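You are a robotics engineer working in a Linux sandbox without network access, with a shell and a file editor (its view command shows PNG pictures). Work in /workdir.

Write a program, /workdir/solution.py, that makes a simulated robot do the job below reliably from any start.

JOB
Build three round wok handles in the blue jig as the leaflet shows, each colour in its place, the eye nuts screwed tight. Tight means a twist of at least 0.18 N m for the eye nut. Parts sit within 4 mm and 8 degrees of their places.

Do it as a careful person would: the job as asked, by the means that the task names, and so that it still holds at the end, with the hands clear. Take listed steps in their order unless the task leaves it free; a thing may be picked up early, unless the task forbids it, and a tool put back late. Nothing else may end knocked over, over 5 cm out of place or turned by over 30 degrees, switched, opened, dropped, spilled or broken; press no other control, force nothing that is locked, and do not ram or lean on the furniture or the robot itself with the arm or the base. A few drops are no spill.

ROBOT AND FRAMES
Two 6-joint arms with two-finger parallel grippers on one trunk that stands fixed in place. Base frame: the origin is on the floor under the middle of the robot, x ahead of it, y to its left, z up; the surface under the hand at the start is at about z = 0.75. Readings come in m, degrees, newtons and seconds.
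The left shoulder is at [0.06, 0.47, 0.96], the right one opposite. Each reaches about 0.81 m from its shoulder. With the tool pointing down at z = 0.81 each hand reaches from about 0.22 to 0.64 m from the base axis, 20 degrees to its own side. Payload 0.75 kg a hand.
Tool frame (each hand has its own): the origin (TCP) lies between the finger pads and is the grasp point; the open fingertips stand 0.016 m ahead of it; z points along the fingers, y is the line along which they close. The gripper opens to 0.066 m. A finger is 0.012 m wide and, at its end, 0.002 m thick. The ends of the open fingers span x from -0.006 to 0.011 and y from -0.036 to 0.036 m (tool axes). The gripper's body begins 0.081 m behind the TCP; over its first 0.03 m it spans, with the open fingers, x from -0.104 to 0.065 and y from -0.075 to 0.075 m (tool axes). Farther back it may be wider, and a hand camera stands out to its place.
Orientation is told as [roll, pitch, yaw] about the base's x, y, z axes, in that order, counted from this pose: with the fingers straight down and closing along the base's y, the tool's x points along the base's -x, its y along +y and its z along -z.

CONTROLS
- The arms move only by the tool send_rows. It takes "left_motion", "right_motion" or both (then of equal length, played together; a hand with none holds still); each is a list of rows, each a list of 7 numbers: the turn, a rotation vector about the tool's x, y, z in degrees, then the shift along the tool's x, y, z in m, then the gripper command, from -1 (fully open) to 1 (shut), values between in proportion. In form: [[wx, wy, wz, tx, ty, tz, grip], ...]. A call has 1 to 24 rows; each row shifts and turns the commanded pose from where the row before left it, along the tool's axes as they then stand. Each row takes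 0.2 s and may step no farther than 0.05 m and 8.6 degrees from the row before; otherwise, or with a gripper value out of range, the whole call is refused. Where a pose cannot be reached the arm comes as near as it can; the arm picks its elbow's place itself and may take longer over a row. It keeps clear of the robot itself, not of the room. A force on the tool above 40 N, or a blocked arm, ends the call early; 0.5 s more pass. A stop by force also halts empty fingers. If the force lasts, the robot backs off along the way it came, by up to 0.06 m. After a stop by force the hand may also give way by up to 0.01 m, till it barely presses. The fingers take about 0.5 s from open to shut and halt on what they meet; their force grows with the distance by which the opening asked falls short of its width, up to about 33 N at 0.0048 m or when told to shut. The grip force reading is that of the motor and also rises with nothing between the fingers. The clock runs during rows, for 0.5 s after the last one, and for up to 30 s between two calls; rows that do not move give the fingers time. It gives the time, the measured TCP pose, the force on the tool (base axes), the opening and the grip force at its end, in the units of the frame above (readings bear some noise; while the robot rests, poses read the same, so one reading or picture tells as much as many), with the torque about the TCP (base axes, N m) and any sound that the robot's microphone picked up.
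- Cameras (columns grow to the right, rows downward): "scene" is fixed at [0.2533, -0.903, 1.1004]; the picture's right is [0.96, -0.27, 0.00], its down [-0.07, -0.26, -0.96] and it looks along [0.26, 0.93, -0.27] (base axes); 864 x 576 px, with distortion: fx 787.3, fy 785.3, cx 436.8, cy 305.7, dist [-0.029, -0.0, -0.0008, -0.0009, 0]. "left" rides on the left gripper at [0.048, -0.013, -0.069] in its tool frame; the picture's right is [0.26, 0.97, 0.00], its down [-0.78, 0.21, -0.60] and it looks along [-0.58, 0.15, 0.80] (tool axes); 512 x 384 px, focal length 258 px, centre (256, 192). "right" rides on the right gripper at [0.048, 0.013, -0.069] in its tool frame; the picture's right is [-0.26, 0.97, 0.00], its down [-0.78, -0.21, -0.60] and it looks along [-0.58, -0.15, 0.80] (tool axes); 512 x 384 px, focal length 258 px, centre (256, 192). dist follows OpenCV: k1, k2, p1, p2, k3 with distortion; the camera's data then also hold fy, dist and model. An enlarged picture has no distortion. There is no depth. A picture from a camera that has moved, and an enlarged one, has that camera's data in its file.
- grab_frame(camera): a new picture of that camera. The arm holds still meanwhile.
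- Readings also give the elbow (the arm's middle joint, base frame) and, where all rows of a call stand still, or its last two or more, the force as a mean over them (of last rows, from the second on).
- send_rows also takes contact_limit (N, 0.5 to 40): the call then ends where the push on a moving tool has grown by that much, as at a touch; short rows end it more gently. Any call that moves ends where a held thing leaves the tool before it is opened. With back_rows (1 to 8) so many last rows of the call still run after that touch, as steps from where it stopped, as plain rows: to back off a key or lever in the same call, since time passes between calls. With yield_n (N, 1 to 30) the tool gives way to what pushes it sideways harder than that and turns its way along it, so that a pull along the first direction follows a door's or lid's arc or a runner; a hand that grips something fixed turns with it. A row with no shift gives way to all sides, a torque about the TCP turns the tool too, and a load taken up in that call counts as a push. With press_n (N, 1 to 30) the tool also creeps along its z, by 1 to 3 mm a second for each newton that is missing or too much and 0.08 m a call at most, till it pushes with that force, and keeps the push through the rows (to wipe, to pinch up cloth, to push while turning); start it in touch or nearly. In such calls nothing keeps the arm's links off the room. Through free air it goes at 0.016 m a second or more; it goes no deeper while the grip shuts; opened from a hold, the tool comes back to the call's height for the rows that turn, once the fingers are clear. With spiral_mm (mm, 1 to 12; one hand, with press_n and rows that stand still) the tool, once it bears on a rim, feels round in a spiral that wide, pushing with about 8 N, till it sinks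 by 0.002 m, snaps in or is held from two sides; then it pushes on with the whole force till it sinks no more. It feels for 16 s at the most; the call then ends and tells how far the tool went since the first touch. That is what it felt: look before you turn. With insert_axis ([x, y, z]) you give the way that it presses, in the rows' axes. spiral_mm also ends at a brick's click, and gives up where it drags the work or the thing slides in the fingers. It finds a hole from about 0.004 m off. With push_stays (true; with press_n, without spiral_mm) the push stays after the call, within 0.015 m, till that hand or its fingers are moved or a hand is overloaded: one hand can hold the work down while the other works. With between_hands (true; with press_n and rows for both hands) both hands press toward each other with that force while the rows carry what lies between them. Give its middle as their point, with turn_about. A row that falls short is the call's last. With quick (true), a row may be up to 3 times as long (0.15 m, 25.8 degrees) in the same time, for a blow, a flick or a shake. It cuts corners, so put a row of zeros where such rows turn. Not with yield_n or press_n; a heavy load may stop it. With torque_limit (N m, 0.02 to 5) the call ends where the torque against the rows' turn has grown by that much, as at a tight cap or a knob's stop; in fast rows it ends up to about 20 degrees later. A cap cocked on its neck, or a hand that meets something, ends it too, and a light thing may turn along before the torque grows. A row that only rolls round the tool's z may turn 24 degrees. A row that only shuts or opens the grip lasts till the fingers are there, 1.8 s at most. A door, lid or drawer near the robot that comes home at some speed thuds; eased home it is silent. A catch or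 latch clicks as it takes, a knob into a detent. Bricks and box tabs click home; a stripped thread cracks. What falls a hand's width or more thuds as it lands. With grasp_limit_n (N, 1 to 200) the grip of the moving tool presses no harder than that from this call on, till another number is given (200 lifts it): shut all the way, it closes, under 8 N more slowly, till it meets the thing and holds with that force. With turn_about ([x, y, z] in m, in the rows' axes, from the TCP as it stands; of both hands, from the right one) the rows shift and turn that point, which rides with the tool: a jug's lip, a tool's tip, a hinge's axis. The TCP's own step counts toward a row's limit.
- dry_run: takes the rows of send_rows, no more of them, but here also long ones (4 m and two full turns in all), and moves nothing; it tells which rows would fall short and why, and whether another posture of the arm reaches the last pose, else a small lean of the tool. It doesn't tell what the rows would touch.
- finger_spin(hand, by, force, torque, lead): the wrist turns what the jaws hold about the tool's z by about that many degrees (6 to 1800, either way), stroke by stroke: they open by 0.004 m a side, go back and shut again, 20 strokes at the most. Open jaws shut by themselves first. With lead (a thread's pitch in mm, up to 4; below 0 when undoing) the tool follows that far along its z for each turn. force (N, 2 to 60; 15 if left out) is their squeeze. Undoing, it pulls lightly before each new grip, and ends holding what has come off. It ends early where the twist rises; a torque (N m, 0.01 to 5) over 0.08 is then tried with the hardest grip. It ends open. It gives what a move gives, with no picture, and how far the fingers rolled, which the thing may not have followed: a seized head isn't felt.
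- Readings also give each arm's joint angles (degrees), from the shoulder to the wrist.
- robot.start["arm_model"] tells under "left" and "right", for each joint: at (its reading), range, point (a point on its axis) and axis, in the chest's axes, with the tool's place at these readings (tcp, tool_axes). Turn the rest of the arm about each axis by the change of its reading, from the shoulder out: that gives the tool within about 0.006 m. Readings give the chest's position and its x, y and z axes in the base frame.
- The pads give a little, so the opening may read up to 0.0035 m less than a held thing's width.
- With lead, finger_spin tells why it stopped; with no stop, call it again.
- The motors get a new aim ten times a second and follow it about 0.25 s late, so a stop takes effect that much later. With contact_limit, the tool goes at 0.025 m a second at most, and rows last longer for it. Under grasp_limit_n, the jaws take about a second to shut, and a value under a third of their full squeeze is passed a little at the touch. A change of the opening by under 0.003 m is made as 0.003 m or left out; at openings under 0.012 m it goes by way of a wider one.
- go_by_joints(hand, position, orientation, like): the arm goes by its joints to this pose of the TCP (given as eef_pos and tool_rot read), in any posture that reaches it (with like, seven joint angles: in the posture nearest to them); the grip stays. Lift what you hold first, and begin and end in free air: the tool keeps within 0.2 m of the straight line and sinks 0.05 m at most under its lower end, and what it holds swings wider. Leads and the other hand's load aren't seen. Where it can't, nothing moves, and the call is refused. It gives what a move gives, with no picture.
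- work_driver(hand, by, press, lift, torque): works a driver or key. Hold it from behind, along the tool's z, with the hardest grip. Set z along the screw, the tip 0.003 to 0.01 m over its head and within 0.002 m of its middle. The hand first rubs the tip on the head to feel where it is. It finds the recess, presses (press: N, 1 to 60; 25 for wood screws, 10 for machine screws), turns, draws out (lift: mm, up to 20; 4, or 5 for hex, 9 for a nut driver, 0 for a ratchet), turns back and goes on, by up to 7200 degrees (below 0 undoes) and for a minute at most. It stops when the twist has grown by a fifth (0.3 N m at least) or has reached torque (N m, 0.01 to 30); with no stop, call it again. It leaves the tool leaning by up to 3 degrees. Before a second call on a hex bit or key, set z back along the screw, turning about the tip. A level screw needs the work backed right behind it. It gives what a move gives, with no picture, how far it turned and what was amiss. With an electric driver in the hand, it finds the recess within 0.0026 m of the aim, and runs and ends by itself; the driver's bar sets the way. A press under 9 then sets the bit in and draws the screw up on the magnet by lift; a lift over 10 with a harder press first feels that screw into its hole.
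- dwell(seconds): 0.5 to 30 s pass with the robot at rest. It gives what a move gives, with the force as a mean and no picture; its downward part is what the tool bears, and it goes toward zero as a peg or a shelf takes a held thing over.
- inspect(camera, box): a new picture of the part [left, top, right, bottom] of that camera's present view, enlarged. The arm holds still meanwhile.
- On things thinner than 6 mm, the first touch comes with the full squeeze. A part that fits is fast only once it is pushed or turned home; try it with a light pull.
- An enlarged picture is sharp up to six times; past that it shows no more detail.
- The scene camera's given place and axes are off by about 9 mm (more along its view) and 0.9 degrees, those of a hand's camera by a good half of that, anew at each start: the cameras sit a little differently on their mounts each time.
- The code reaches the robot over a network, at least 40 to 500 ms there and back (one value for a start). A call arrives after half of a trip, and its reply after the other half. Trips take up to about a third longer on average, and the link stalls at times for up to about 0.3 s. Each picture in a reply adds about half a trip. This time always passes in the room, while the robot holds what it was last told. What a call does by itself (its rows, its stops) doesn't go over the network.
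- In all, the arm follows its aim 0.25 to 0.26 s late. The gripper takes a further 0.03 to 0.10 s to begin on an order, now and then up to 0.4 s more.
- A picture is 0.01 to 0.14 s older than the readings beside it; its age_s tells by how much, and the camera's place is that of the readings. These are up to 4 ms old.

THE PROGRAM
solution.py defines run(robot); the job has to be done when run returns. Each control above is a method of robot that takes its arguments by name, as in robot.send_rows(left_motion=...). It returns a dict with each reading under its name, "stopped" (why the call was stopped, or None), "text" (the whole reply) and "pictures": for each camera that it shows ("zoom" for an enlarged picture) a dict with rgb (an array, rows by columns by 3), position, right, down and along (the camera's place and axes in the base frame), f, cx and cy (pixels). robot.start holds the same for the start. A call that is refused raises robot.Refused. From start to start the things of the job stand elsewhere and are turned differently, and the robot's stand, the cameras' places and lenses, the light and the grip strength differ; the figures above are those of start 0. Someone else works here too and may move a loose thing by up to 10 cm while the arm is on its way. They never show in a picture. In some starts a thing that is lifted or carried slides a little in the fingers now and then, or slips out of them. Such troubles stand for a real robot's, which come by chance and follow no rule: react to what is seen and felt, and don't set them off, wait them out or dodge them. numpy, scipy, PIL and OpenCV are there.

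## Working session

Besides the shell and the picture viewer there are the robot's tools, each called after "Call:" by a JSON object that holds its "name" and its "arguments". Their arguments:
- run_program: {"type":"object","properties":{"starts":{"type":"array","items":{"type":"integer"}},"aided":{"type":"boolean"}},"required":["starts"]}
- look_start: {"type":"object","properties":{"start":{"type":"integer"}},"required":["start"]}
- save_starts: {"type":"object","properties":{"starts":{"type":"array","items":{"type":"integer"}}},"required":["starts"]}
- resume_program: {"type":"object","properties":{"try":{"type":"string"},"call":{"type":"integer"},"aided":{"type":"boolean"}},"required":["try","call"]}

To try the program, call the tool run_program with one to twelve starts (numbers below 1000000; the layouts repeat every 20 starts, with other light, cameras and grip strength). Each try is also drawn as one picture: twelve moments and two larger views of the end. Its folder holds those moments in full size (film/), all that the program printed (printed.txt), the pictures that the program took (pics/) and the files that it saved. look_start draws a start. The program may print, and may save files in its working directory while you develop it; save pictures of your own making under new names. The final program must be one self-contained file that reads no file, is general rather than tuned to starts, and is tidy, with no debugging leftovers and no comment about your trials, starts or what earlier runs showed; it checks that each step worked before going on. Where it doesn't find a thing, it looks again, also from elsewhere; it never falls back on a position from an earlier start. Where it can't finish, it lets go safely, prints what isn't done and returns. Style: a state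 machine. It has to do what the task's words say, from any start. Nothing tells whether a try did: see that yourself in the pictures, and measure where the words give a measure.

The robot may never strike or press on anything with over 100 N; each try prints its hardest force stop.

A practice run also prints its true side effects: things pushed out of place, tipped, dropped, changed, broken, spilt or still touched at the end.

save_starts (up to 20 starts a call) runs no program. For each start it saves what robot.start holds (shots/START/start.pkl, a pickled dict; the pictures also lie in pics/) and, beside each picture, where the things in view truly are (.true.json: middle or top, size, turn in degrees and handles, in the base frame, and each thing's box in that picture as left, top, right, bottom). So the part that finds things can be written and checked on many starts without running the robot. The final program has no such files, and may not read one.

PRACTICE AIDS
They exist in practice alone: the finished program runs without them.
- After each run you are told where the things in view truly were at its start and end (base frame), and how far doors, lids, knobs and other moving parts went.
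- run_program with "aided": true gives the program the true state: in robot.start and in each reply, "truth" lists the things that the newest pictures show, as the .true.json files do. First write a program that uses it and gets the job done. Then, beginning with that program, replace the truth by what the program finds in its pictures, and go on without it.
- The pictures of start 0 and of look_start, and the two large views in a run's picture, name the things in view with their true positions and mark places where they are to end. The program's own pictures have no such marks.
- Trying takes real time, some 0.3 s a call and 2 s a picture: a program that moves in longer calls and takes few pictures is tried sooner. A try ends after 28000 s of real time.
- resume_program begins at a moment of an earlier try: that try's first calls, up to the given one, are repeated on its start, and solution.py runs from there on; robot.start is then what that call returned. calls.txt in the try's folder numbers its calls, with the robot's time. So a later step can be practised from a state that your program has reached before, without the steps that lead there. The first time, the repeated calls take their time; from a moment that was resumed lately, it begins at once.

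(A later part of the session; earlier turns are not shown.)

```bash
cd /workdir && cat runs/018_start3/out.txt && ls -la src dev && wc -l src/*.py
```

```text
[3] [48.64 49.58 40.23  0.21 60.84 -0.12] 0.585199169188808
[4] base [ 0.18  0.01 -0.02  0.   -0.   -0.01] [ 0.2  0.  -0.  -0.  -0.   0. ] [-1.56 -1.46  0.09] 13.9
[5] base [ 0.58 -0.01  0.07 -0.02 -0.05  0.06] [ 0.6  0.   0.1 -0.  -0.   0. ] [-5.1  -4.36 -0.29] 15.1
[6] base [ 0.58  0.01  0.06 -0.02 -0.06  0.05] [ 0.6  0.   0.1 -0.  -0.   0. ] [-5.02 -4.35 -0.48] 16.2
[7] base [ 0.28 -0.01  0.15  0.   -0.15 -0.01] [ 0.3  0.   0.2 -0.  -0.1  0. ] [-2.47 -2.15 -0.7 ] 17.3
[8] base [-0.01  0.01  0.16 -0.02 -0.16  0.07] [-0.   0.   0.2 -0.  -0.1  0. ] [ 0.08  0.07 -0.89] 18.5
[9] base [-0.31 -0.04  0.34 -0.02 -0.34  0.06] [-0.3 -0.1  0.4 -0.  -0.3  0. ] [ 2.77  2.4  -1.31] 19.6
[10] base [-0.34 -0.03  0.48 -0.01 -0.35  0.04] [-0.3 -0.1  0.5 -0.  -0.3  0. ] [ 2.73  2.9  -2.37] 20.8
[11] base [-0.11 -0.05  0.53  0.02 -0.39  0.14] [-0.1 -0.1  0.6 -0.  -0.3  0.1] [ 0.69  1.14 -2.48] 22.0
[12] sh [-0.04 -0.05  0.58  0.02 -0.54  0.12] [-0.  -0.1  0.6 -0.  -0.5  0.1] [ 0.23  0.36 -2.58] 23.3
[13] sh [-0.05 -0.04  0.68  0.05 -0.84  0.1 ] [-0.  -0.1  0.7  0.1 -0.8  0.1] [ 0.63 -0.13 -2.78] 24.5
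[14] sh [ 0.02 -0.02  0.68  0.06 -0.86  0.08] [-0.  -0.1  0.7  0.1 -0.8  0.1] [ 0.03 -0.71 -2.97] 25.7
[15] sh [ 0.04  0.03  0.42  0.05 -0.37  0.09] [ 0.1  0.   0.5  0.1 -0.3  0.1] [-0.55 -0.26 -2.61] 26.9
[16] sh [ 0.02  0.03 -0.21  0.05  0.17  0.09] [ 0.1  0.  -0.2  0.1  0.2  0.1] [-0.27 -0.37  0.81] 28.0
[17] sh [ 0.05  0.01  0.55 -0.13 -0.56  0.11] [ 0.1  0.   0.6 -0.1 -0.5  0.1] [-0.16 -0.15 -2.99] 29.1
[18] sh [ 0.08 -0.05  1.11 -0.17 -0.94  0.14] [ 0.1 -0.1  1.1 -0.2 -0.9  0.1] [-0.7   0.1  -5.46] 30.3
[19] sh [ 0.09  0.    0.49 -0.17 -0.3   0.15] [ 0.1  0.   0.5 -0.2 -0.3  0.1] [-0.82  0.04 -2.91] 31.4
[20] roll [ 0.11 -0.01  0.48 -0.01 -0.36  1.65] [ 0.1  0.   0.5 -0.  -0.3  1.6] [-1.15 -0.51 -2.67] 32.6
[21] roll [ 0.1   0.    0.27  0.01 -0.15  3.92] [ 0.1  0.   0.3 -0.  -0.1  3.9] [-1.11 -0.48 -1.68] 33.7
[22] roll [ 0.09  0.01  0.26 -0.09 -0.17  2.48] [ 0.1  0.   0.3 -0.1 -0.1  2.5] [-0.73 -0.29 -1.57] 34.8
[23] roll [ 0.1   0.01 -0.13 -0.16  0.04  0.57] [ 0.1  0.  -0.1 -0.1  0.1  0.5] [-0.29 -0.64  0.72] 36.1
[24] roll [ 0.08 -0.02  0.33 -0.07 -0.34 -1.47] [ 0.1  0.   0.4 -0.1 -0.3 -1.5] [-0.49 -0.5  -1.52] 37.3
[25] roll [ 0.11  0.03  0.14 -0.13 -0.21 -3.77] [ 0.1  0.   0.2 -0.1 -0.1 -3.8] [-0.53 -0.72 -0.96] 38.4
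[26] roll [ 0.09  0.01  0.16  0.12 -0.21 -2.41] [ 0.1  0.   0.2  0.1 -0.2 -2.4] [-1.01 -1.1  -0.83] 39.5
[27] roll [ 0.11  0.02  0.15 -0.03 -0.26 -0.07] [ 0.1  0.   0.2 -0.  -0.2 -0.1] [-0.64 -1.01 -0.79] 40.7
[28] sh4 [ 0.09  0.02  0.78  0.22 -0.61 -0.11] [ 0.1  0.   0.8  0.2 -0.6 -0.1] [-1.66 -0.75 -4.6 ] 42.5
[29] sh4 [ 0.09  0.31  0.55  0.22 -0.76 -0.12] [ 0.1  0.3  0.6  0.2 -0.7 -0.1] [-0.96 -1.46 -6.09] 44.3
[30] sh4 [ 0.11  0.35  0.37  0.12 -0.23 -0.07] [ 0.1  0.3  0.4  0.1 -0.2 -0.1] [-1.57 -0.6  -6.19] 46.0
[31] sh4 [ 0.08  0.33  0.2  -0.06 -0.02 -0.08] [ 0.1  0.3  0.2 -0.1 -0.  -0.1] [-1.02  0.01 -5.18] 47.8
[32] sh4 [ 0.12  0.3   0.44  0.02 -0.46 -0.02] [ 0.1  0.3  0.5 -0.  -0.4 -0.1] [-1.15 -0.87 -5.81] 49.5
[33] sh4 [ 0.12  0.13  0.68  0.21 -0.58 -0.09] [ 0.2  0.1  0.7  0.2 -0.5 -0.1] [-1.74 -1.02 -5.25] 51.2
[34] sh4 [ 0.07 -0.01  1.26  0.2  -0.95 -0.06] [ 0.1  0.   1.3  0.2 -0.9 -0.1] [-1.72 -0.17 -7.09] 53.0
[35] sh4 [ 0.07  0.01  0.63  0.02 -0.46 -0.05] [ 0.1  0.   0.7 -0.  -0.4 -0.1] [-1.   -0.18 -3.71] 54.8
[36] wr [ 0.08 -0.04  0.86  0.02 -0.42 -0.05] [ 0.1  0.   0.9 -0.  -0.4 -0.1] [-1.62  0.34 -4.82] 56.3
[37] wr [ 0.09  0.01  0.52  0.2   0.34 -0.04] [ 0.1  0.   0.6  0.2  0.4 -0.1] [-3.01  0.86 -4.32] 57.9
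[38] wr [ 0.1   0.04  0.37  0.02  0.47 -0.03] [ 0.1  0.   0.4 -0.   0.5 -0.1] [-2.65  1.11 -3.8 ] 59.4
[39] wr [ 0.1   0.02  0.32  0.12 -0.16 -0.07] [ 0.1  0.   0.4  0.1 -0.1 -0.1] [-1.43 -0.63 -2.12] 61.0
[40] wr [ 0.12  0.04  0.09 -0.03 -0.43 -0.07] [ 0.1  0.   0.1 -0.  -0.4 -0.1] [-0.31 -1.63 -0.38] 62.6
[41] wr [ 0.11  0.04 -0.22 -0.16 -0.73 -0.09] [ 0.2  0.  -0.2 -0.2 -0.7 -0.1] [ 1.3  -2.66  2.31] 64.1
[42] wr [ 0.1  -0.    0.47  0.1  -1.15 -0.04] [ 0.1  0.   0.5  0.1 -1.1  0. ] [ 0.27 -2.5  -1.28] 65.7
[43] wr [ 0.07  0.01  0.18  0.12 -0.26 -0.09] [ 0.1  0.   0.2  0.1 -0.2 -0.1] [-0.7  -0.93 -0.96] 67.2
[44] sh-cl [ 0.07  0.03  0.18  0.02 -0.48 -0.05] [ 0.1  0.   0.2 -0.  -0.4 -0.1] [-0.1  -1.28 -0.76] 68.9
[45] sh-cl [ 0.09  0.69  0.29 -0.06 -0.57 -0.07] [ 0.1  0.6  0.3 -0.1 -0.5 -0.1] [-0.35 -0.94 -9.05] 70.7
[46] sh-cl [ 0.12  0.73 -0.01 -0.03 -0.33 -0.07] [ 0.1  0.7 -0.  -0.  -0.3 -0.1] [-0.51 -1.34 -7.89] 72.4
[47] sh-cl [ 0.11  0.74  0.08  0.1  -0.33 -0.03] [ 0.1  0.7  0.1  0.1 -0.3  0. ] [-0.96 -1.35 -8.59] 74.2
[48] sh-cl [ 0.11  0.71  0.28  0.12 -0.21 -0.06] [ 0.1  0.7  0.3  0.1 -0.2 -0.1] [-1.63 -0.64 -9.81] 75.9
[49] sh-cl [ 0.14  0.56 -0.13  0.01  0.15 -0.  ] [ 0.2  0.5 -0.1 -0.   0.2 -0.1] [-1.48 -0.87 -5.89] 77.7
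[50] sh-cl [ 0.1   0.25  0.69  0.12 -0.54 -0.07] [ 0.1  0.2  0.7  0.1 -0.5 -0.1] [-1.53 -0.55 -6.78] 79.5
[51] sh-cl [ 0.12  0.22  1.15 -0.08 -0.87 -0.05] [ 0.2  0.2  1.2 -0.1 -0.8 -0.1] [-1.58 -0.03 -9.08] 81.2
[52] gbj [ -0.84   1.37 -12.77] [-0.03  0.97  0.17  0.04  0.2  -0.15] 82.4
[53] gbj [ -0.91   1.35 -12.86] [-0.03  0.97  0.18  0.04  0.2  -0.14] 83.5
[54] gbj [ -2.61   0.04 -11.51] [ 0.22  0.85  0.17 -0.22  0.27  0.27] 84.8
[55] gbj [  0.72   2.04 -14.38] [-0.17  1.25 -0.06  0.05  0.22 -0.27] 85.9
[56] gbj [  0.05   2.1  -20.68] [-0.14  1.93 -0.36  0.08  0.53 -0.27] 87.1
[57] gbj [ -2.65   1.88 -19.39] [ 0.08  1.05  1.11 -0.04 -0.3  -0.02] 88.3
[58] gbj [ -2.76   0.57 -19.34] [ 0.19  1.33  0.59 -0.18 -0.11  0.23] 89.5
[59] gbj [ -1.52   1.75 -11.55] [ 0.02  0.46  0.95 -0.1  -0.24  0.04] 90.8
dev:
total 31796
drwxr-xr-x 2 agent agent     4096 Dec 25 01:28 .
drwxr-xr-x 9 agent agent     4096 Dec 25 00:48 ..
-rw-r--r-- 1 agent agent     4082 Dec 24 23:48 arm0.py
-rw-r--r-- 1 agent agent     1557 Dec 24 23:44 ba0.py
-rw-r--r-- 1 agent agent     3663 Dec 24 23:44 ba1.py
-rw-r--r-- 1 agent agent     2213 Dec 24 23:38 base.py
-rw-r--r-- 1 agent agent    51754 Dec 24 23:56 cal0.pkl
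-rw-r--r-- 1 agent agent    51754 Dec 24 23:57 cal1.pkl
-rw-r--r-- 1 agent agent     1924 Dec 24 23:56 cal1.py
-rw-r--r-- 1 agent agent     1951 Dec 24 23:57 cal2.py
-rw-r--r-- 1 agent agent    51754 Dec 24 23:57 cal3.pkl
-rw-r--r-- 1 agent agent     3206 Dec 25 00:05 fing.py
-rw-r--r-- 1 agent agent      517 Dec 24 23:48 geo0.py
-rw-r--r-- 1 agent agent     1762 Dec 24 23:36 jigs.pkl
-rw-r--r-- 1 agent agent     2248 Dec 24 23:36 jigs.py
-rw-r--r-- 1 agent agent     1081 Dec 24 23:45 kin0.py
-rw-r--r-- 1 agent agent    60321 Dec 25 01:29 lib.py
-rw-r--r-- 1 agent agent 19801941 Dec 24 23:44 log4.pkl
-rw-r--r-- 1 agent agent 12403500 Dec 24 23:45 meta4.pkl
-rw-r--r-- 1 agent agent     1003 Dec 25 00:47 off.py
-rw-r--r-- 1 agent agent      778 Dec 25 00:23 state1.pkl
-rw-r--r-- 1 agent agent      778 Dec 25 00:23 state3.pkl
-rw-r--r-- 1 agent agent      602 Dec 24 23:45 t1.py
-rw-r--r-- 1 agent agent      524 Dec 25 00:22 t10.py
-rw-r--r-- 1 agent agent     1394 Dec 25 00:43 t11.py
-rw-r--r-- 1 agent agent      548 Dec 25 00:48 t12.py
-rw-r--r-- 1 agent agent     1242 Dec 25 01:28 t13.py
-rw-r--r-- 1 agent agent     1129 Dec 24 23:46 t2.py
-rw-r--r-- 1 agent agent      592 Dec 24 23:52 t3.py
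-rw-r--r-- 1 agent agent      517 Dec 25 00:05 t4.py
-rw-r--r-- 1 agent agent      805 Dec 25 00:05 t5.py
-rw-r--r-- 1 agent agent      786 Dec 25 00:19 t6.py
-rw-r--r-- 1 agent agent     1649 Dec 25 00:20 t7.py
-rw-r--r-- 1 agent agent      949 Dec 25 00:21 t8.py
-rw-r--r-- 1 agent agent      536 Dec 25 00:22 t9.py
-rw-r--r-- 1 agent agent     8071 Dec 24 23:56 vis0.py

src:
total 120
drwxr-xr-x 2 agent agent  4096 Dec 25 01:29 .
drwxr-xr-x 9 agent agent  4096 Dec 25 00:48 ..
-rw-r--r-- 1 agent agent  2319 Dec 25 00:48 a_geo.py
-rw-r--r-- 1 agent agent  7569 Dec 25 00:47 b_shapes.py
-rw-r--r-- 1 agent agent  9949 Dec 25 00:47 c_view.py
-rw-r--r-- 1 agent agent  9390 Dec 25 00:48 d_arm.py
-rw-r--r-- 1 agent agent  2403 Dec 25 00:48 dbg.py
-rw-r--r-- 1 agent agent  4716 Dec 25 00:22 e_calib.py
-rw-r--r-- 1 agent agent  5613 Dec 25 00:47 f_room.py
-rw-r--r-- 1 agent agent   737 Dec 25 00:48 g_find.py
-rw-r--r-- 1 agent agent 14263 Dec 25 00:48 h_job.py
-rw-r--r-- 1 agent agent  2777 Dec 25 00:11 x1.py
-rw-r--r-- 1 agent agent  1420 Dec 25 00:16 x2.py
-rw-r--r-- 1 agent agent  1007 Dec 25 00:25 x3.py
-rw-r--r-- 1 agent agent  1496 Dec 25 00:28 x4.py
-rw-r--r-- 1 agent agent   959 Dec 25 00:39 x5.py
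-rw-r--r-- 1 agent agent   326 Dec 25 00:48 x6.py
-rw-r--r-- 1 agent agent   992 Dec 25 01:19 x7.py
-rw-r--r-- 1 agent agent  1439 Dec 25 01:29 x8.py
-rw-r--r-- 1 agent agent  3362 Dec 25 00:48 xl.py
   91 src/a_geo.py
  167 src/b_shapes.py
  183 src/c_view.py
  186 src/d_arm.py
   43 src/dbg.py
   90 src/e_calib.py
  121 src/f_room.py
   12 src/g_find.py
  272 src/h_job.py
   46 src/x1.py
   32 src/x2.py
   19 src/x3.py
   24 src/x4.py
   16 src/x5.py
    5 src/x6.py
   16 src/x7.py
   16 src/x8.py
   58 src/xl.py
 1397 total
```

```bash
cd /workdir && cat src/a_geo.py src/b_shapes.py src/c_view.py
```

```text
"""Builds three round wok handles in the blue jig, as the leaflet shows."""
from collections import namedtuple
from itertools import product

import cv2
import numpy as np
from scipy.optimize import least_squares
from scipy.spatial import ConvexHull
from scipy.spatial.transform import Rotation

MM = 1e-3
DEG = np.pi / 180
TABLE = 0.75
UP = np.array([0.0, 0.0, 1.0])
FINGERS_DOWN = np.diag([-1.0, 1.0, -1.0])


# ---------------------------------------------------------------- geometry

def turn(vector):
    return cv2.Rodrigues(np.asarray(vector, float))[0]


def turn_vector(matrix):
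    return Rotation.from_matrix(matrix).as_rotvec()


def frame(place=(0, 0, 0), axes=None):
    pose = np.eye(4)
    pose[:3, 3] = place
    if axes is not None:
        pose[:3, :3] = axes
    return pose


def frame_from_columns(place, columns):
    return frame(place, Rotation.from_matrix(np.transpose(columns)).as_matrix())


def inverse(pose):
    return frame(-pose[:3, :3].T @ pose[:3, 3], pose[:3, :3].T)


def nudge(six):
    return frame(six[:3], turn(six[3:6]))


def moved(pose, shift):
    return frame(shift) @ pose


def apply(pose, points):
    return np.asarray(points) @ pose[:3, :3].T + pose[:3, 3]


def unit(vectors):
    return vectors / np.maximum(np.linalg.norm(vectors, axis=-1, keepdims=True), 1e-12)


def difference(start, end):
    """Shift and turn, in base axes, that lead from one pose to the other."""
    return np.r_[end[:3, 3] - start[:3, 3], turn_vector(end[:3, :3] @ start[:3, :3].T)]


def between(start, end, share):
    step = difference(start, end) * share
    return frame(start[:3, 3] + step[:3], turn(step[3:]) @ start[:3, :3])


def steps_needed(start, end, shift, angle):
    step = difference(start, end)
    return max(1, int(np.ceil(max(np.linalg.norm(step[:3]) / shift, np.linalg.norm(step[3:]) / angle))))


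def heading(angle):
    return np.array([np.cos(angle), np.sin(angle), 0.0])


def hand_axes(azimuth, lean):
    """Fingers down, leaning toward the azimuth, and closing along a level line."""
    return turn(UP * azimuth) @ turn([0, -lean, 0]) @ FINGERS_DOWN


def wrapped(angle, period=2 * np.pi):
    return (angle + period / 2) % period - period / 2


def level_distance(a, b):
    return np.linalg.norm(np.asarray(a)[..., :2] - np.asarray(b)[..., :2], axis=-1)


# ---------------------------------------------------------------- shapes
# A shape gives the edges that an eye at a given place sees, as points and tangents. Sizes are written in mm.

SIGHT_STEPS = np.r_[0.3, 0.6, 1, 1.5, 2:12, 12:70:2.5] * MM


def line(start, end, spacing):
    count = max(1, int(round(np.linalg.norm(end - start) / spacing)))
    shares = (np.arange(count)[:, None] + 0.5) / count
    return start + shares * (end - start), np.tile(unit(end - start), (count, 1))


def circle(radius, centre, spacing):
    a = np.linspace(0, 2 * np.pi, max(8, int(2 * np.pi * radius / spacing)), endpoint=False)
    return centre + radius * np.c_[np.cos(a), np.sin(a), 0 * a], np.c_[-np.sin(a), np.cos(a), 0 * a]


def corners(half_x, half_y, centre):
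    return centre + np.array([(-1, -1, 0), (1, -1, 0), (1, 1, 0), (-1, 1, 0)]) * (half_x, half_y, 0)


def rectangle(half_x, half_y, centre, spacing):
    points = corners(half_x, half_y, centre)
    return [line(a, b, spacing) for a, b in zip(points, np.roll(points, 1, 0))]


def box(half_x, half_y, height, spacing):
    uprights = [line(foot, foot + UP * height, spacing) for foot in corners(half_x, half_y, 0)]
    return rectangle(half_x, half_y, 0, spacing) + rectangle(half_x, half_y, UP * height, spacing) + uprights


class Shape:
    def edges(self, eye, spacing):
        raise NotImplementedError

    def contains(self, points):
        return np.zeros(points.shape[:-1], bool)

    def hides(self, points, eye):
        return self.contains(points[:, None] + SIGHT_STEPS[:, None] * unit(eye - points)[:, None]).any(1)

    def outline(self, eye, spacing):
        points, tangents = map(np.vstack, zip(*self.edges(eye, spacing)))
        seen = ~self.hides(points, eye)
        return points[seen], tangents[seen]


class Turned(Shape):
    """A round body: its profile as (radius, height) from the foot up, and the circles that show as edges.

    The bulk is a profile that holds the whole body. The body looks the same after each turn by its period."""
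    period = 0

    def __init__(self, profile, circles, bulk=None):
        self.profile, self.circles, bulk = (np.array(v, float).reshape(-1, 2) * MM for v in (profile, circles, bulk or profile))
        self.radius, self.height = bulk.max(0)
        levels = np.vstack([bulk] + [line(a, b, 8 * MM)[0] for a, b in zip(bulk, bulk[1:])])
        self.skin = np.vstack([circle(radius, UP * height, 8 * MM)[0] for radius, height in levels])

    def contains(self, points):
        heights = self.profile[:, 1] + np.arange(len(self.profile)) * 1e-8
        radii = np.interp(points[..., 2], heights, self.profile[:, 0], left=0, right=0)
        return np.hypot(points[..., 0], points[..., 1]) < radii - 0.06 * MM

    def edges(self, eye, spacing):
        found = [circle(radius, UP * height, spacing) for radius, height in self.circles]
        for (r0, z0), (r1, z1) in zip(self.profile, self.profile[1:]):
            if z1 - z0 < 1.2 * MM:
                continue
            cosine = (r0 + (r1 - r0) / (z1 - z0) * (eye[2] - z0)) / max(np.hypot(*eye[:2]), 1e-9)
            for side in (-1, 1) if abs(cosine) < 1 else ():
                out = heading(np.arctan2(eye[1], eye[0]) + side * np.arccos(cosine))
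                found.append(line(out * r0 + UP * z0, out * r1 + UP * z1, spacing))
        return found


class SocketRod(Turned):
    """A square foot, a collar and a long shank."""
    period, half_foot, foot = np.pi / 2, 8 * MM, 22 * MM

    def __init__(self):
        super().__init__([(11, 22), (11, 35), (3, 35), (3, 158.8), (1.8, 160)], [(11, 22), (11, 35), (3, 158.8)],
                         [(11.3, 0), (11.3, 35), (3, 35), (3, 160)])

    def contains(self, points):
        half = np.array([self.half_foot, self.half_foot, self.foot / 2])
        return super().contains(points) | (abs(points - UP * half[2]) < half - 0.06 * MM).all(-1)

    def edges(self, eye, spacing):
        return super().edges(eye, spacing) + box(self.half_foot, self.half_foot, self.foot, spacing)


class EyeNut(Turned):
    """A collar with a ring on top; the ring lies in the x-z plane."""
    period, ring, tube, middle = np.pi, 12 * MM, 2.5 * MM, 25.5 * MM

    def __init__(self):
        collar = [(9, 0), (9, 10.7), (8.2, 13.5)]
        super().__init__(collar, collar, [(9, 0), (9, 12), (14.5, 21), (14.5, 30), (7, 40)])

    def contains(self, points):
        off_ring = np.hypot(np.hypot(points[..., 0], points[..., 2] - self.middle) - self.ring, points[..., 1])
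        return super().contains(points) | (off_ring < self.tube - 0.15 * MM)

    def edges(self, eye, spacing):
        points, tangents = (v[:, [0, 2, 1]] for v in circle(self.ring, 0, spacing))
        points = points + UP * self.middle
        across = unit(np.cross(tangents, eye - points)) * self.tube
        return super().edges(eye, spacing) + [(points + across, tangents), (points - across, tangents)]


class Mouth(Shape):
    """The rim of one of the jig's pockets."""
    half = 8.4 * MM

    def edges(self, eye, spacing):
        return rectangle(self.half, self.half, 0, spacing)


class JigBlock(Shape):
    half_x, half_y, height, floor, pitch = np.array([32, 125, 25.7, 6, 85]) * MM
    dot, dot_radius = np.array([-20, 113, 25.7]) * MM, 6 * MM

    def hull(self):
        return np.vstack([corners(self.half_x, self.half_y, UP * z) for z in (0, self.height)])

    def mouth(self, place):
        return np.array([0, (1 - place) * self.pitch, self.height])

    def skin(self):
        across, along = np.meshgrid(np.linspace(-1, 1, 7) * self.half_x, np.linspace(-1, 1, 29) * (self.half_y + 0.02))
        return np.vstack([np.c_[across.ravel(), along.ravel(), np.full(across.size, z)] for z in (self.height / 2, self.height)])

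    def contains(self, points):
        return (abs(points) < np.array([self.half_x, self.half_y, self.height]) - 0.1 * MM).all(-1)

    def edges(self, eye, spacing):
        found = box(self.half_x, self.half_y, self.height, 2 * spacing) + [circle(self.dot_radius, self.dot, spacing)]
        for place in range(3):
            found += rectangle(Mouth.half, Mouth.half, self.mouth(place), spacing)
        return found


class Fingers(Shape):
    """Both fingers, in the tool's frame."""
    SHARP = [[(8.3, 0, 15.7), (-1.5, 0, 15.7)], [(-1.5, 0, 15.7), (-15.7, 4, -25)], [(8.3, 2.2, 15.7), (15.6, 17.7, -20)]]
    BULK = [[(8.3, 0, 15.7), (-1.5, 0, 15.7), (8.3, 2.2, 15.7), (-27, 5, -55), (23, 5, -55), (23, 34, -55), (-27, 34, -55)],
            [(25, 3, -30), (25, 26, -30), (28, 3, -42), (28, 34, -42), (15, 3, -60), (15, 34, -60)]]

    def __init__(self, width):
        self.width = width

    def both(self, groups):
        return [(np.array(g) * MM + (0, self.width / 2, 0)) * (1, side, 1) for g in groups for side in (-1, 1)]

    def edges(self, eye, spacing):
        return [line(a + 0.07 * (b - a), b - 0.07 * (b - a), np.linalg.norm(b - a) / 16) for a, b in self.both(self.SHARP)]


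JIG, MOUTH, ROD, NUT = JigBlock(), Mouth(), SocketRod(), EyeNut()
TIP = Turned([(3, -45), (3, -1.2), (1.8, 0)], [(3, -12.2), (1.8, 0)])
GUARD = Turned([(20, 0), (20, 2.2), (15.7, 2.2), (15.7, 11.5), (15.2, 12)], [(20, 2.2), (15.7, 2.2), (15.7, 11.5), (4.8, 12)])
LONG = Turned([(13.9, 0), (15.2, 15.5), (15.7, 31), (15.2, 46.5), (13.9, 62)], [(13.9, 0), (13.9, 62), (4.8, 62)])
BAND = Turned([(15.2, 0), (15.7, 0.5), (15.7, 11.5), (15.2, 12)], [(15.7, 0.5), (15.7, 11.5), (4.8, 12)])
END = Turned([(14.75, 0), (15.7, 10), (15.45, 17), (14.6, 23), (13.1, 27), (10.3, 30)], [(14.75, 0), (10.3, 30), (4.8, 30)])


# ---------------------------------------------------------------- pictures

class View:
    """A picture of a hand's camera, with the arm's joint angles and opening at that moment."""

    def __init__(self, picture, arm, joints, width):
        self.arm, self.joints, self.width = arm, joints, width
        self.focal, self.centre = picture["f"], np.array([picture["cx"], picture["cy"]]) - 0.5
        self.rgb = np.asarray(picture["rgb"])
        logs = np.log(self.rgb.astype(np.float32) + 25)
        tones = np.dstack([logs.mean(2), 1.5 * (logs[..., 0] - logs[..., 1]), 1.5 * (logs[..., 1] - logs[..., 2])])
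        tones = cv2.GaussianBlur(tones, (0, 0), 0.9)
        self.slopes = [cv2.Sobel(tones, -1, 1, 0, scale=1 / 8), cv2.Sobel(tones, -1, 0, 1, scale=1 / 8)]
        self.free = np.ones(self.rgb.shape[:2], np.uint8)
        self.maps = None

    def camera(self):
        return self.arm.camera(self.joints)

    def project(self, points):
        """Pixels of points that are given in the camera's frame."""
        return self.focal * points[..., :2] / np.maximum(points[..., 2:], 2 * MM) + self.centre

    def pixels(self, points):
        return self.project(apply(inverse(self.camera()), points))

    def on_level(self, pixels, height):
        camera = self.camera()
        rays = np.c_[(pixels - self.centre) / self.focal, np.ones(len(pixels))] @ camera[:3, :3].T
        return camera[:3, 3] + rays * (height - camera[2, 3]) / np.minimum(rays[:, 2:], -1e-3)

    def patch(self, points, margin=0):
        """Mask of the hull of points that are given in the camera's frame."""
        hull = cv2.convexHull(np.clip(self.project(points), -2e4, 2e4).round().astype(np.int32))
        mask = cv2.fillConvexPoly(np.zeros_like(self.free), hull, 1)
        return cv2.polylines(mask, [hull], True, 1, 2 * margin + 1)

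    def leave_out(self, points, margin=2):
        """Disregards the part of the picture that the hull of these points covers."""
        self.free = self.free & (1 - self.patch(apply(inverse(self.camera()), points), margin + int(self.focal / 150)))

    def leave_out_fingers(self, tool, width):
        for points in Fingers(width).both(Fingers.BULK):
            self.leave_out(apply(tool, points))

    def shows(self, pixels):
        rows, columns = self.free.shape
        inside = ((pixels > 3) & (pixels < (columns - 4, rows - 4))).all(-1)
        whole = pixels[inside].round().astype(int)
        inside[inside] = self.free[whole[:, 1], whole[:, 0]] > 0
        return inside

    def slope_along(self, pixels, directions):
        """How fast brightness and colour change at these pixels along these directions."""
        u, v = pixels[..., 0].astype(np.float32), pixels[..., 1].astype(np.float32)
        return sum(cv2.remap(self.slopes[k], u, v, cv2.INTER_LINEAR) * directions[..., k, None] for k in (0, 1))

    def edge_maps(self):
        """For each of eight directions, how clearly an edge across it lies near each pixel (0 to 255)."""
        if self.maps is None:
            self.maps = []
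            for cosine, sine, _ in map(heading, np.arange(8) * np.pi / 8):
                across = np.linalg.norm(self.slopes[0] * cosine + self.slopes[1] * sine, axis=2)
                along = np.linalg.norm(self.slopes[1] * cosine - self.slopes[0] * sine, axis=2)
                clear = np.maximum(across - along, 0)
                clear = cv2.dilate(np.uint8(255 * clear / (clear + 0.02)), np.ones((3, 3)))
                self.maps.append(cv2.GaussianBlur(clear, (0, 0), 1))
            self.maps = np.array(self.maps)
        return self.maps

    def colour_at(self, points):
        pixels = self.pixels(points)
        whole = pixels[self.shows(pixels)].round().astype(int)
        return np.median(self.rgb[whole[:, 1], whole[:, 0]], axis=0) + 5.0 if len(whole) else np.full(3, np.nan)

    def blue(self):
        """Mask of what has the jig's colour, judged against the table."""
        logs = np.log(cv2.GaussianBlur(self.rgb, (0, 0), 1.2).astype(np.float32) + 8)
        coolness = logs[..., 2] - logs[..., 0]
        return (coolness > np.percentile(coolness[self.free > 0], 20) + 0.53).astype(np.uint8) * self.free


Sight = namedtuple("Sight", "view shape pose")
Fit = namedtuple("Fit", "values support spread")


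def contour(sight, apart=4):
    """The shape's visible edge points, with their pixels and their normals in the picture."""
    view, shape, pose = sight
    spacing = apart * max(np.linalg.norm(pose[:3, 3]), 0.05) / view.focal
    points, tangents = shape.outline(inverse(pose)[:3, 3], spacing)
    ahead = apply(pose, points)
    pixels = view.project(ahead)
    shown = view.shows(pixels) & (ahead[:, 2] > 0.02)
    along = unit(view.project(apply(pose, points + 0.1 * MM * tangents)) - pixels)[shown]
    return points[shown], pixels[shown], np.c_[along[:, 1], -along[:, 0]]


def direction_bins(normals):
    return (np.arctan2(normals[..., 1], normals[..., 0]) * 8 / np.pi).round().astype(int) % 8


def best_shift(sight, reach):
    """The shift across the line of sight, of up to reach m, that lays the shape best on the picture's edges."""
    view, _, pose = sight
    points, pixels, normals = contour(sight)
    if len(points) < 4:
        return np.zeros(3)
    metres = np.median(apply(pose, points)[:, 2]) / view.focal
    span = int(reach / metres) + 1
    maps = np.pad(np.where(view.free, view.edge_maps(), np.uint8(40)), ((0, 0), (span, span), (span, span)), constant_values=40)
    votes = np.zeros((2 * span + 1, 2 * span + 1), np.float32)
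    for (u, v), direction in zip(pixels.round().astype(int), direction_bins(normals)):
        votes += maps[direction, v:v + 2 * span + 1, u:u + 2 * span + 1]
    offsets = np.arange(-span, span + 1) ** 2 / span ** 2
    return np.r_[np.subtract(cv2.minMaxLoc(votes * (1 - 0.12 * (offsets + offsets[:, None])))[3], span) * metres, 0]


def nearest_edges(view, pixels, normals, reach):
    """How far along each normal the best edge lies, and how clear that edge is (0 to 1)."""
    offsets = np.arange(-np.ceil(2.5 * reach) - 1, np.ceil(2.5 * reach) + 1.1, 0.5)
    probes = pixels[:, None] + offsets[:, None] * normals[:, None]
    beside = 1.3 * np.c_[-normals[:, 1], normals[:, 0]][:, None]
    strength = np.linalg.norm(sum(view.slope_along(probes + k * beside, normals[:, None]) for k in (-1, 0, 1)), axis=2) / 3
    peak = np.zeros(strength.shape, bool)
    peak[:, 1:-1] = (strength[:, 1:-1] >= strength[:, :-2]) & (strength[:, 1:-1] > strength[:, 2:])
    merit = peak * strength ** 2.5 / (strength ** 2 + 0.02 ** 2) * np.exp(-0.5 * (offsets / reach) ** 2)
    rows, best = np.arange(len(pixels)), np.clip(merit.argmax(1), 1, len(offsets) - 2)
    before, top, after = (strength[rows, best + k] for k in (-1, 0, 1))
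    fine = np.clip(0.5 * (before - after) / np.minimum(before - 2 * top + after, -1e-9), -0.5, 0.5)
    return offsets[best] + 0.5 * fine, peak[rows, best] * top ** 2 / (top ** 2 + 0.015 ** 2)


def fit_edges(model, doubt, start=None, reaches=(6, 4, 3, 2, 1.5, 1.2, 1, 1)):
    """Finds the values for which the sights that model(values) gives lie on the pictures' edges.

    The values are expected to be zero, give or take their doubt. The result tells for each sight
    which share of its outline the picture bears out (not a number where it is out of view)."""
    doubt = np.array(doubt, float)
    scaled = np.zeros(len(doubt)) if start is None else start / doubt
    for reach in reaches:
        sights = model(scaled * doubt)
        marks = [contour(sight) for sight in sights]
        used = [k for k, mark in enumerate(marks) if len(mark[0]) > 3]
        if not used:
            return Fit(scaled * doubt, np.full(len(sights), np.nan), doubt)
        offsets, clarity = map(np.concatenate, zip(*[nearest_edges(sights[k].view, *marks[k][1:], reach) for k in used]))

        def drift(values):
            now = model(values * doubt)
            return np.concatenate([((now[k].view.project(apply(now[k].pose, marks[k][0])) - marks[k][1]) * marks[k][2]).sum(1)
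                                   for k in used])

        slopes = np.stack([drift(scaled + 1e-3 * axis) * 1e3 for axis in np.eye(len(doubt))], 1)
        step = np.zeros(len(doubt))
        for _ in range(4):
            weights = clarity / (1 + ((slopes @ step - offsets) / (0.6 * reach)) ** 2) / (2 * reach) ** 2
            normal = slopes.T @ (weights[:, None] * slopes) + np.eye(len(doubt))
            step = np.linalg.solve(normal, slopes.T @ (weights * offsets) - scaled)
        scaled = scaled + step
    borne_out = clarity * np.exp(-0.5 * ((slopes @ step - offsets) / 0.8) ** 2)
    support = np.full(len(sights), np.nan)
    support[used] = [part.mean() for part in np.split(borne_out, np.cumsum([len(marks[k][0]) for k in used])[:-1])]
    return Fit(scaled * doubt, support, np.sqrt(np.diag(np.linalg.inv(normal))) * doubt)


def sighting(view, shape, guess, reach, tilt=0.3 * DEG, spin=1e-5, depth=2 * MM):
    """The pose of a shape that one picture shows within reach of the guess, and its support."""
    to_camera = inverse(view.camera())
    pose = moved(to_camera @ guess, best_shift(Sight(view, shape, to_camera @ guess), reach))
    fit = fit_edges(lambda values: [Sight(view, shape, moved(pose, values[:3]) @ frame(axes=turn(values[3:])))],
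                    [2 * MM, 2 * MM, depth, tilt, tilt, spin], reaches=(5, 4, 3, 2, 1.5, 1.2, 1))
    pose = moved(pose, fit.values[:3]) @ frame(axes=turn(fit.values[3:]))
    return view.camera() @ pose, np.nan_to_num(fit.support[0])


def merged(views, point, vectors):
    """One vector from what each view makes of it; a view has little say along its own line of sight."""
    sights = [unit(point - view.camera()[:3, 3]) for view in views]
    weights = [np.eye(3) - 0.97 * np.outer(sight, sight) for sight in sights]
    return np.linalg.solve(sum(weights), sum(weight @ vector for weight, vector in zip(weights, vectors)))
```

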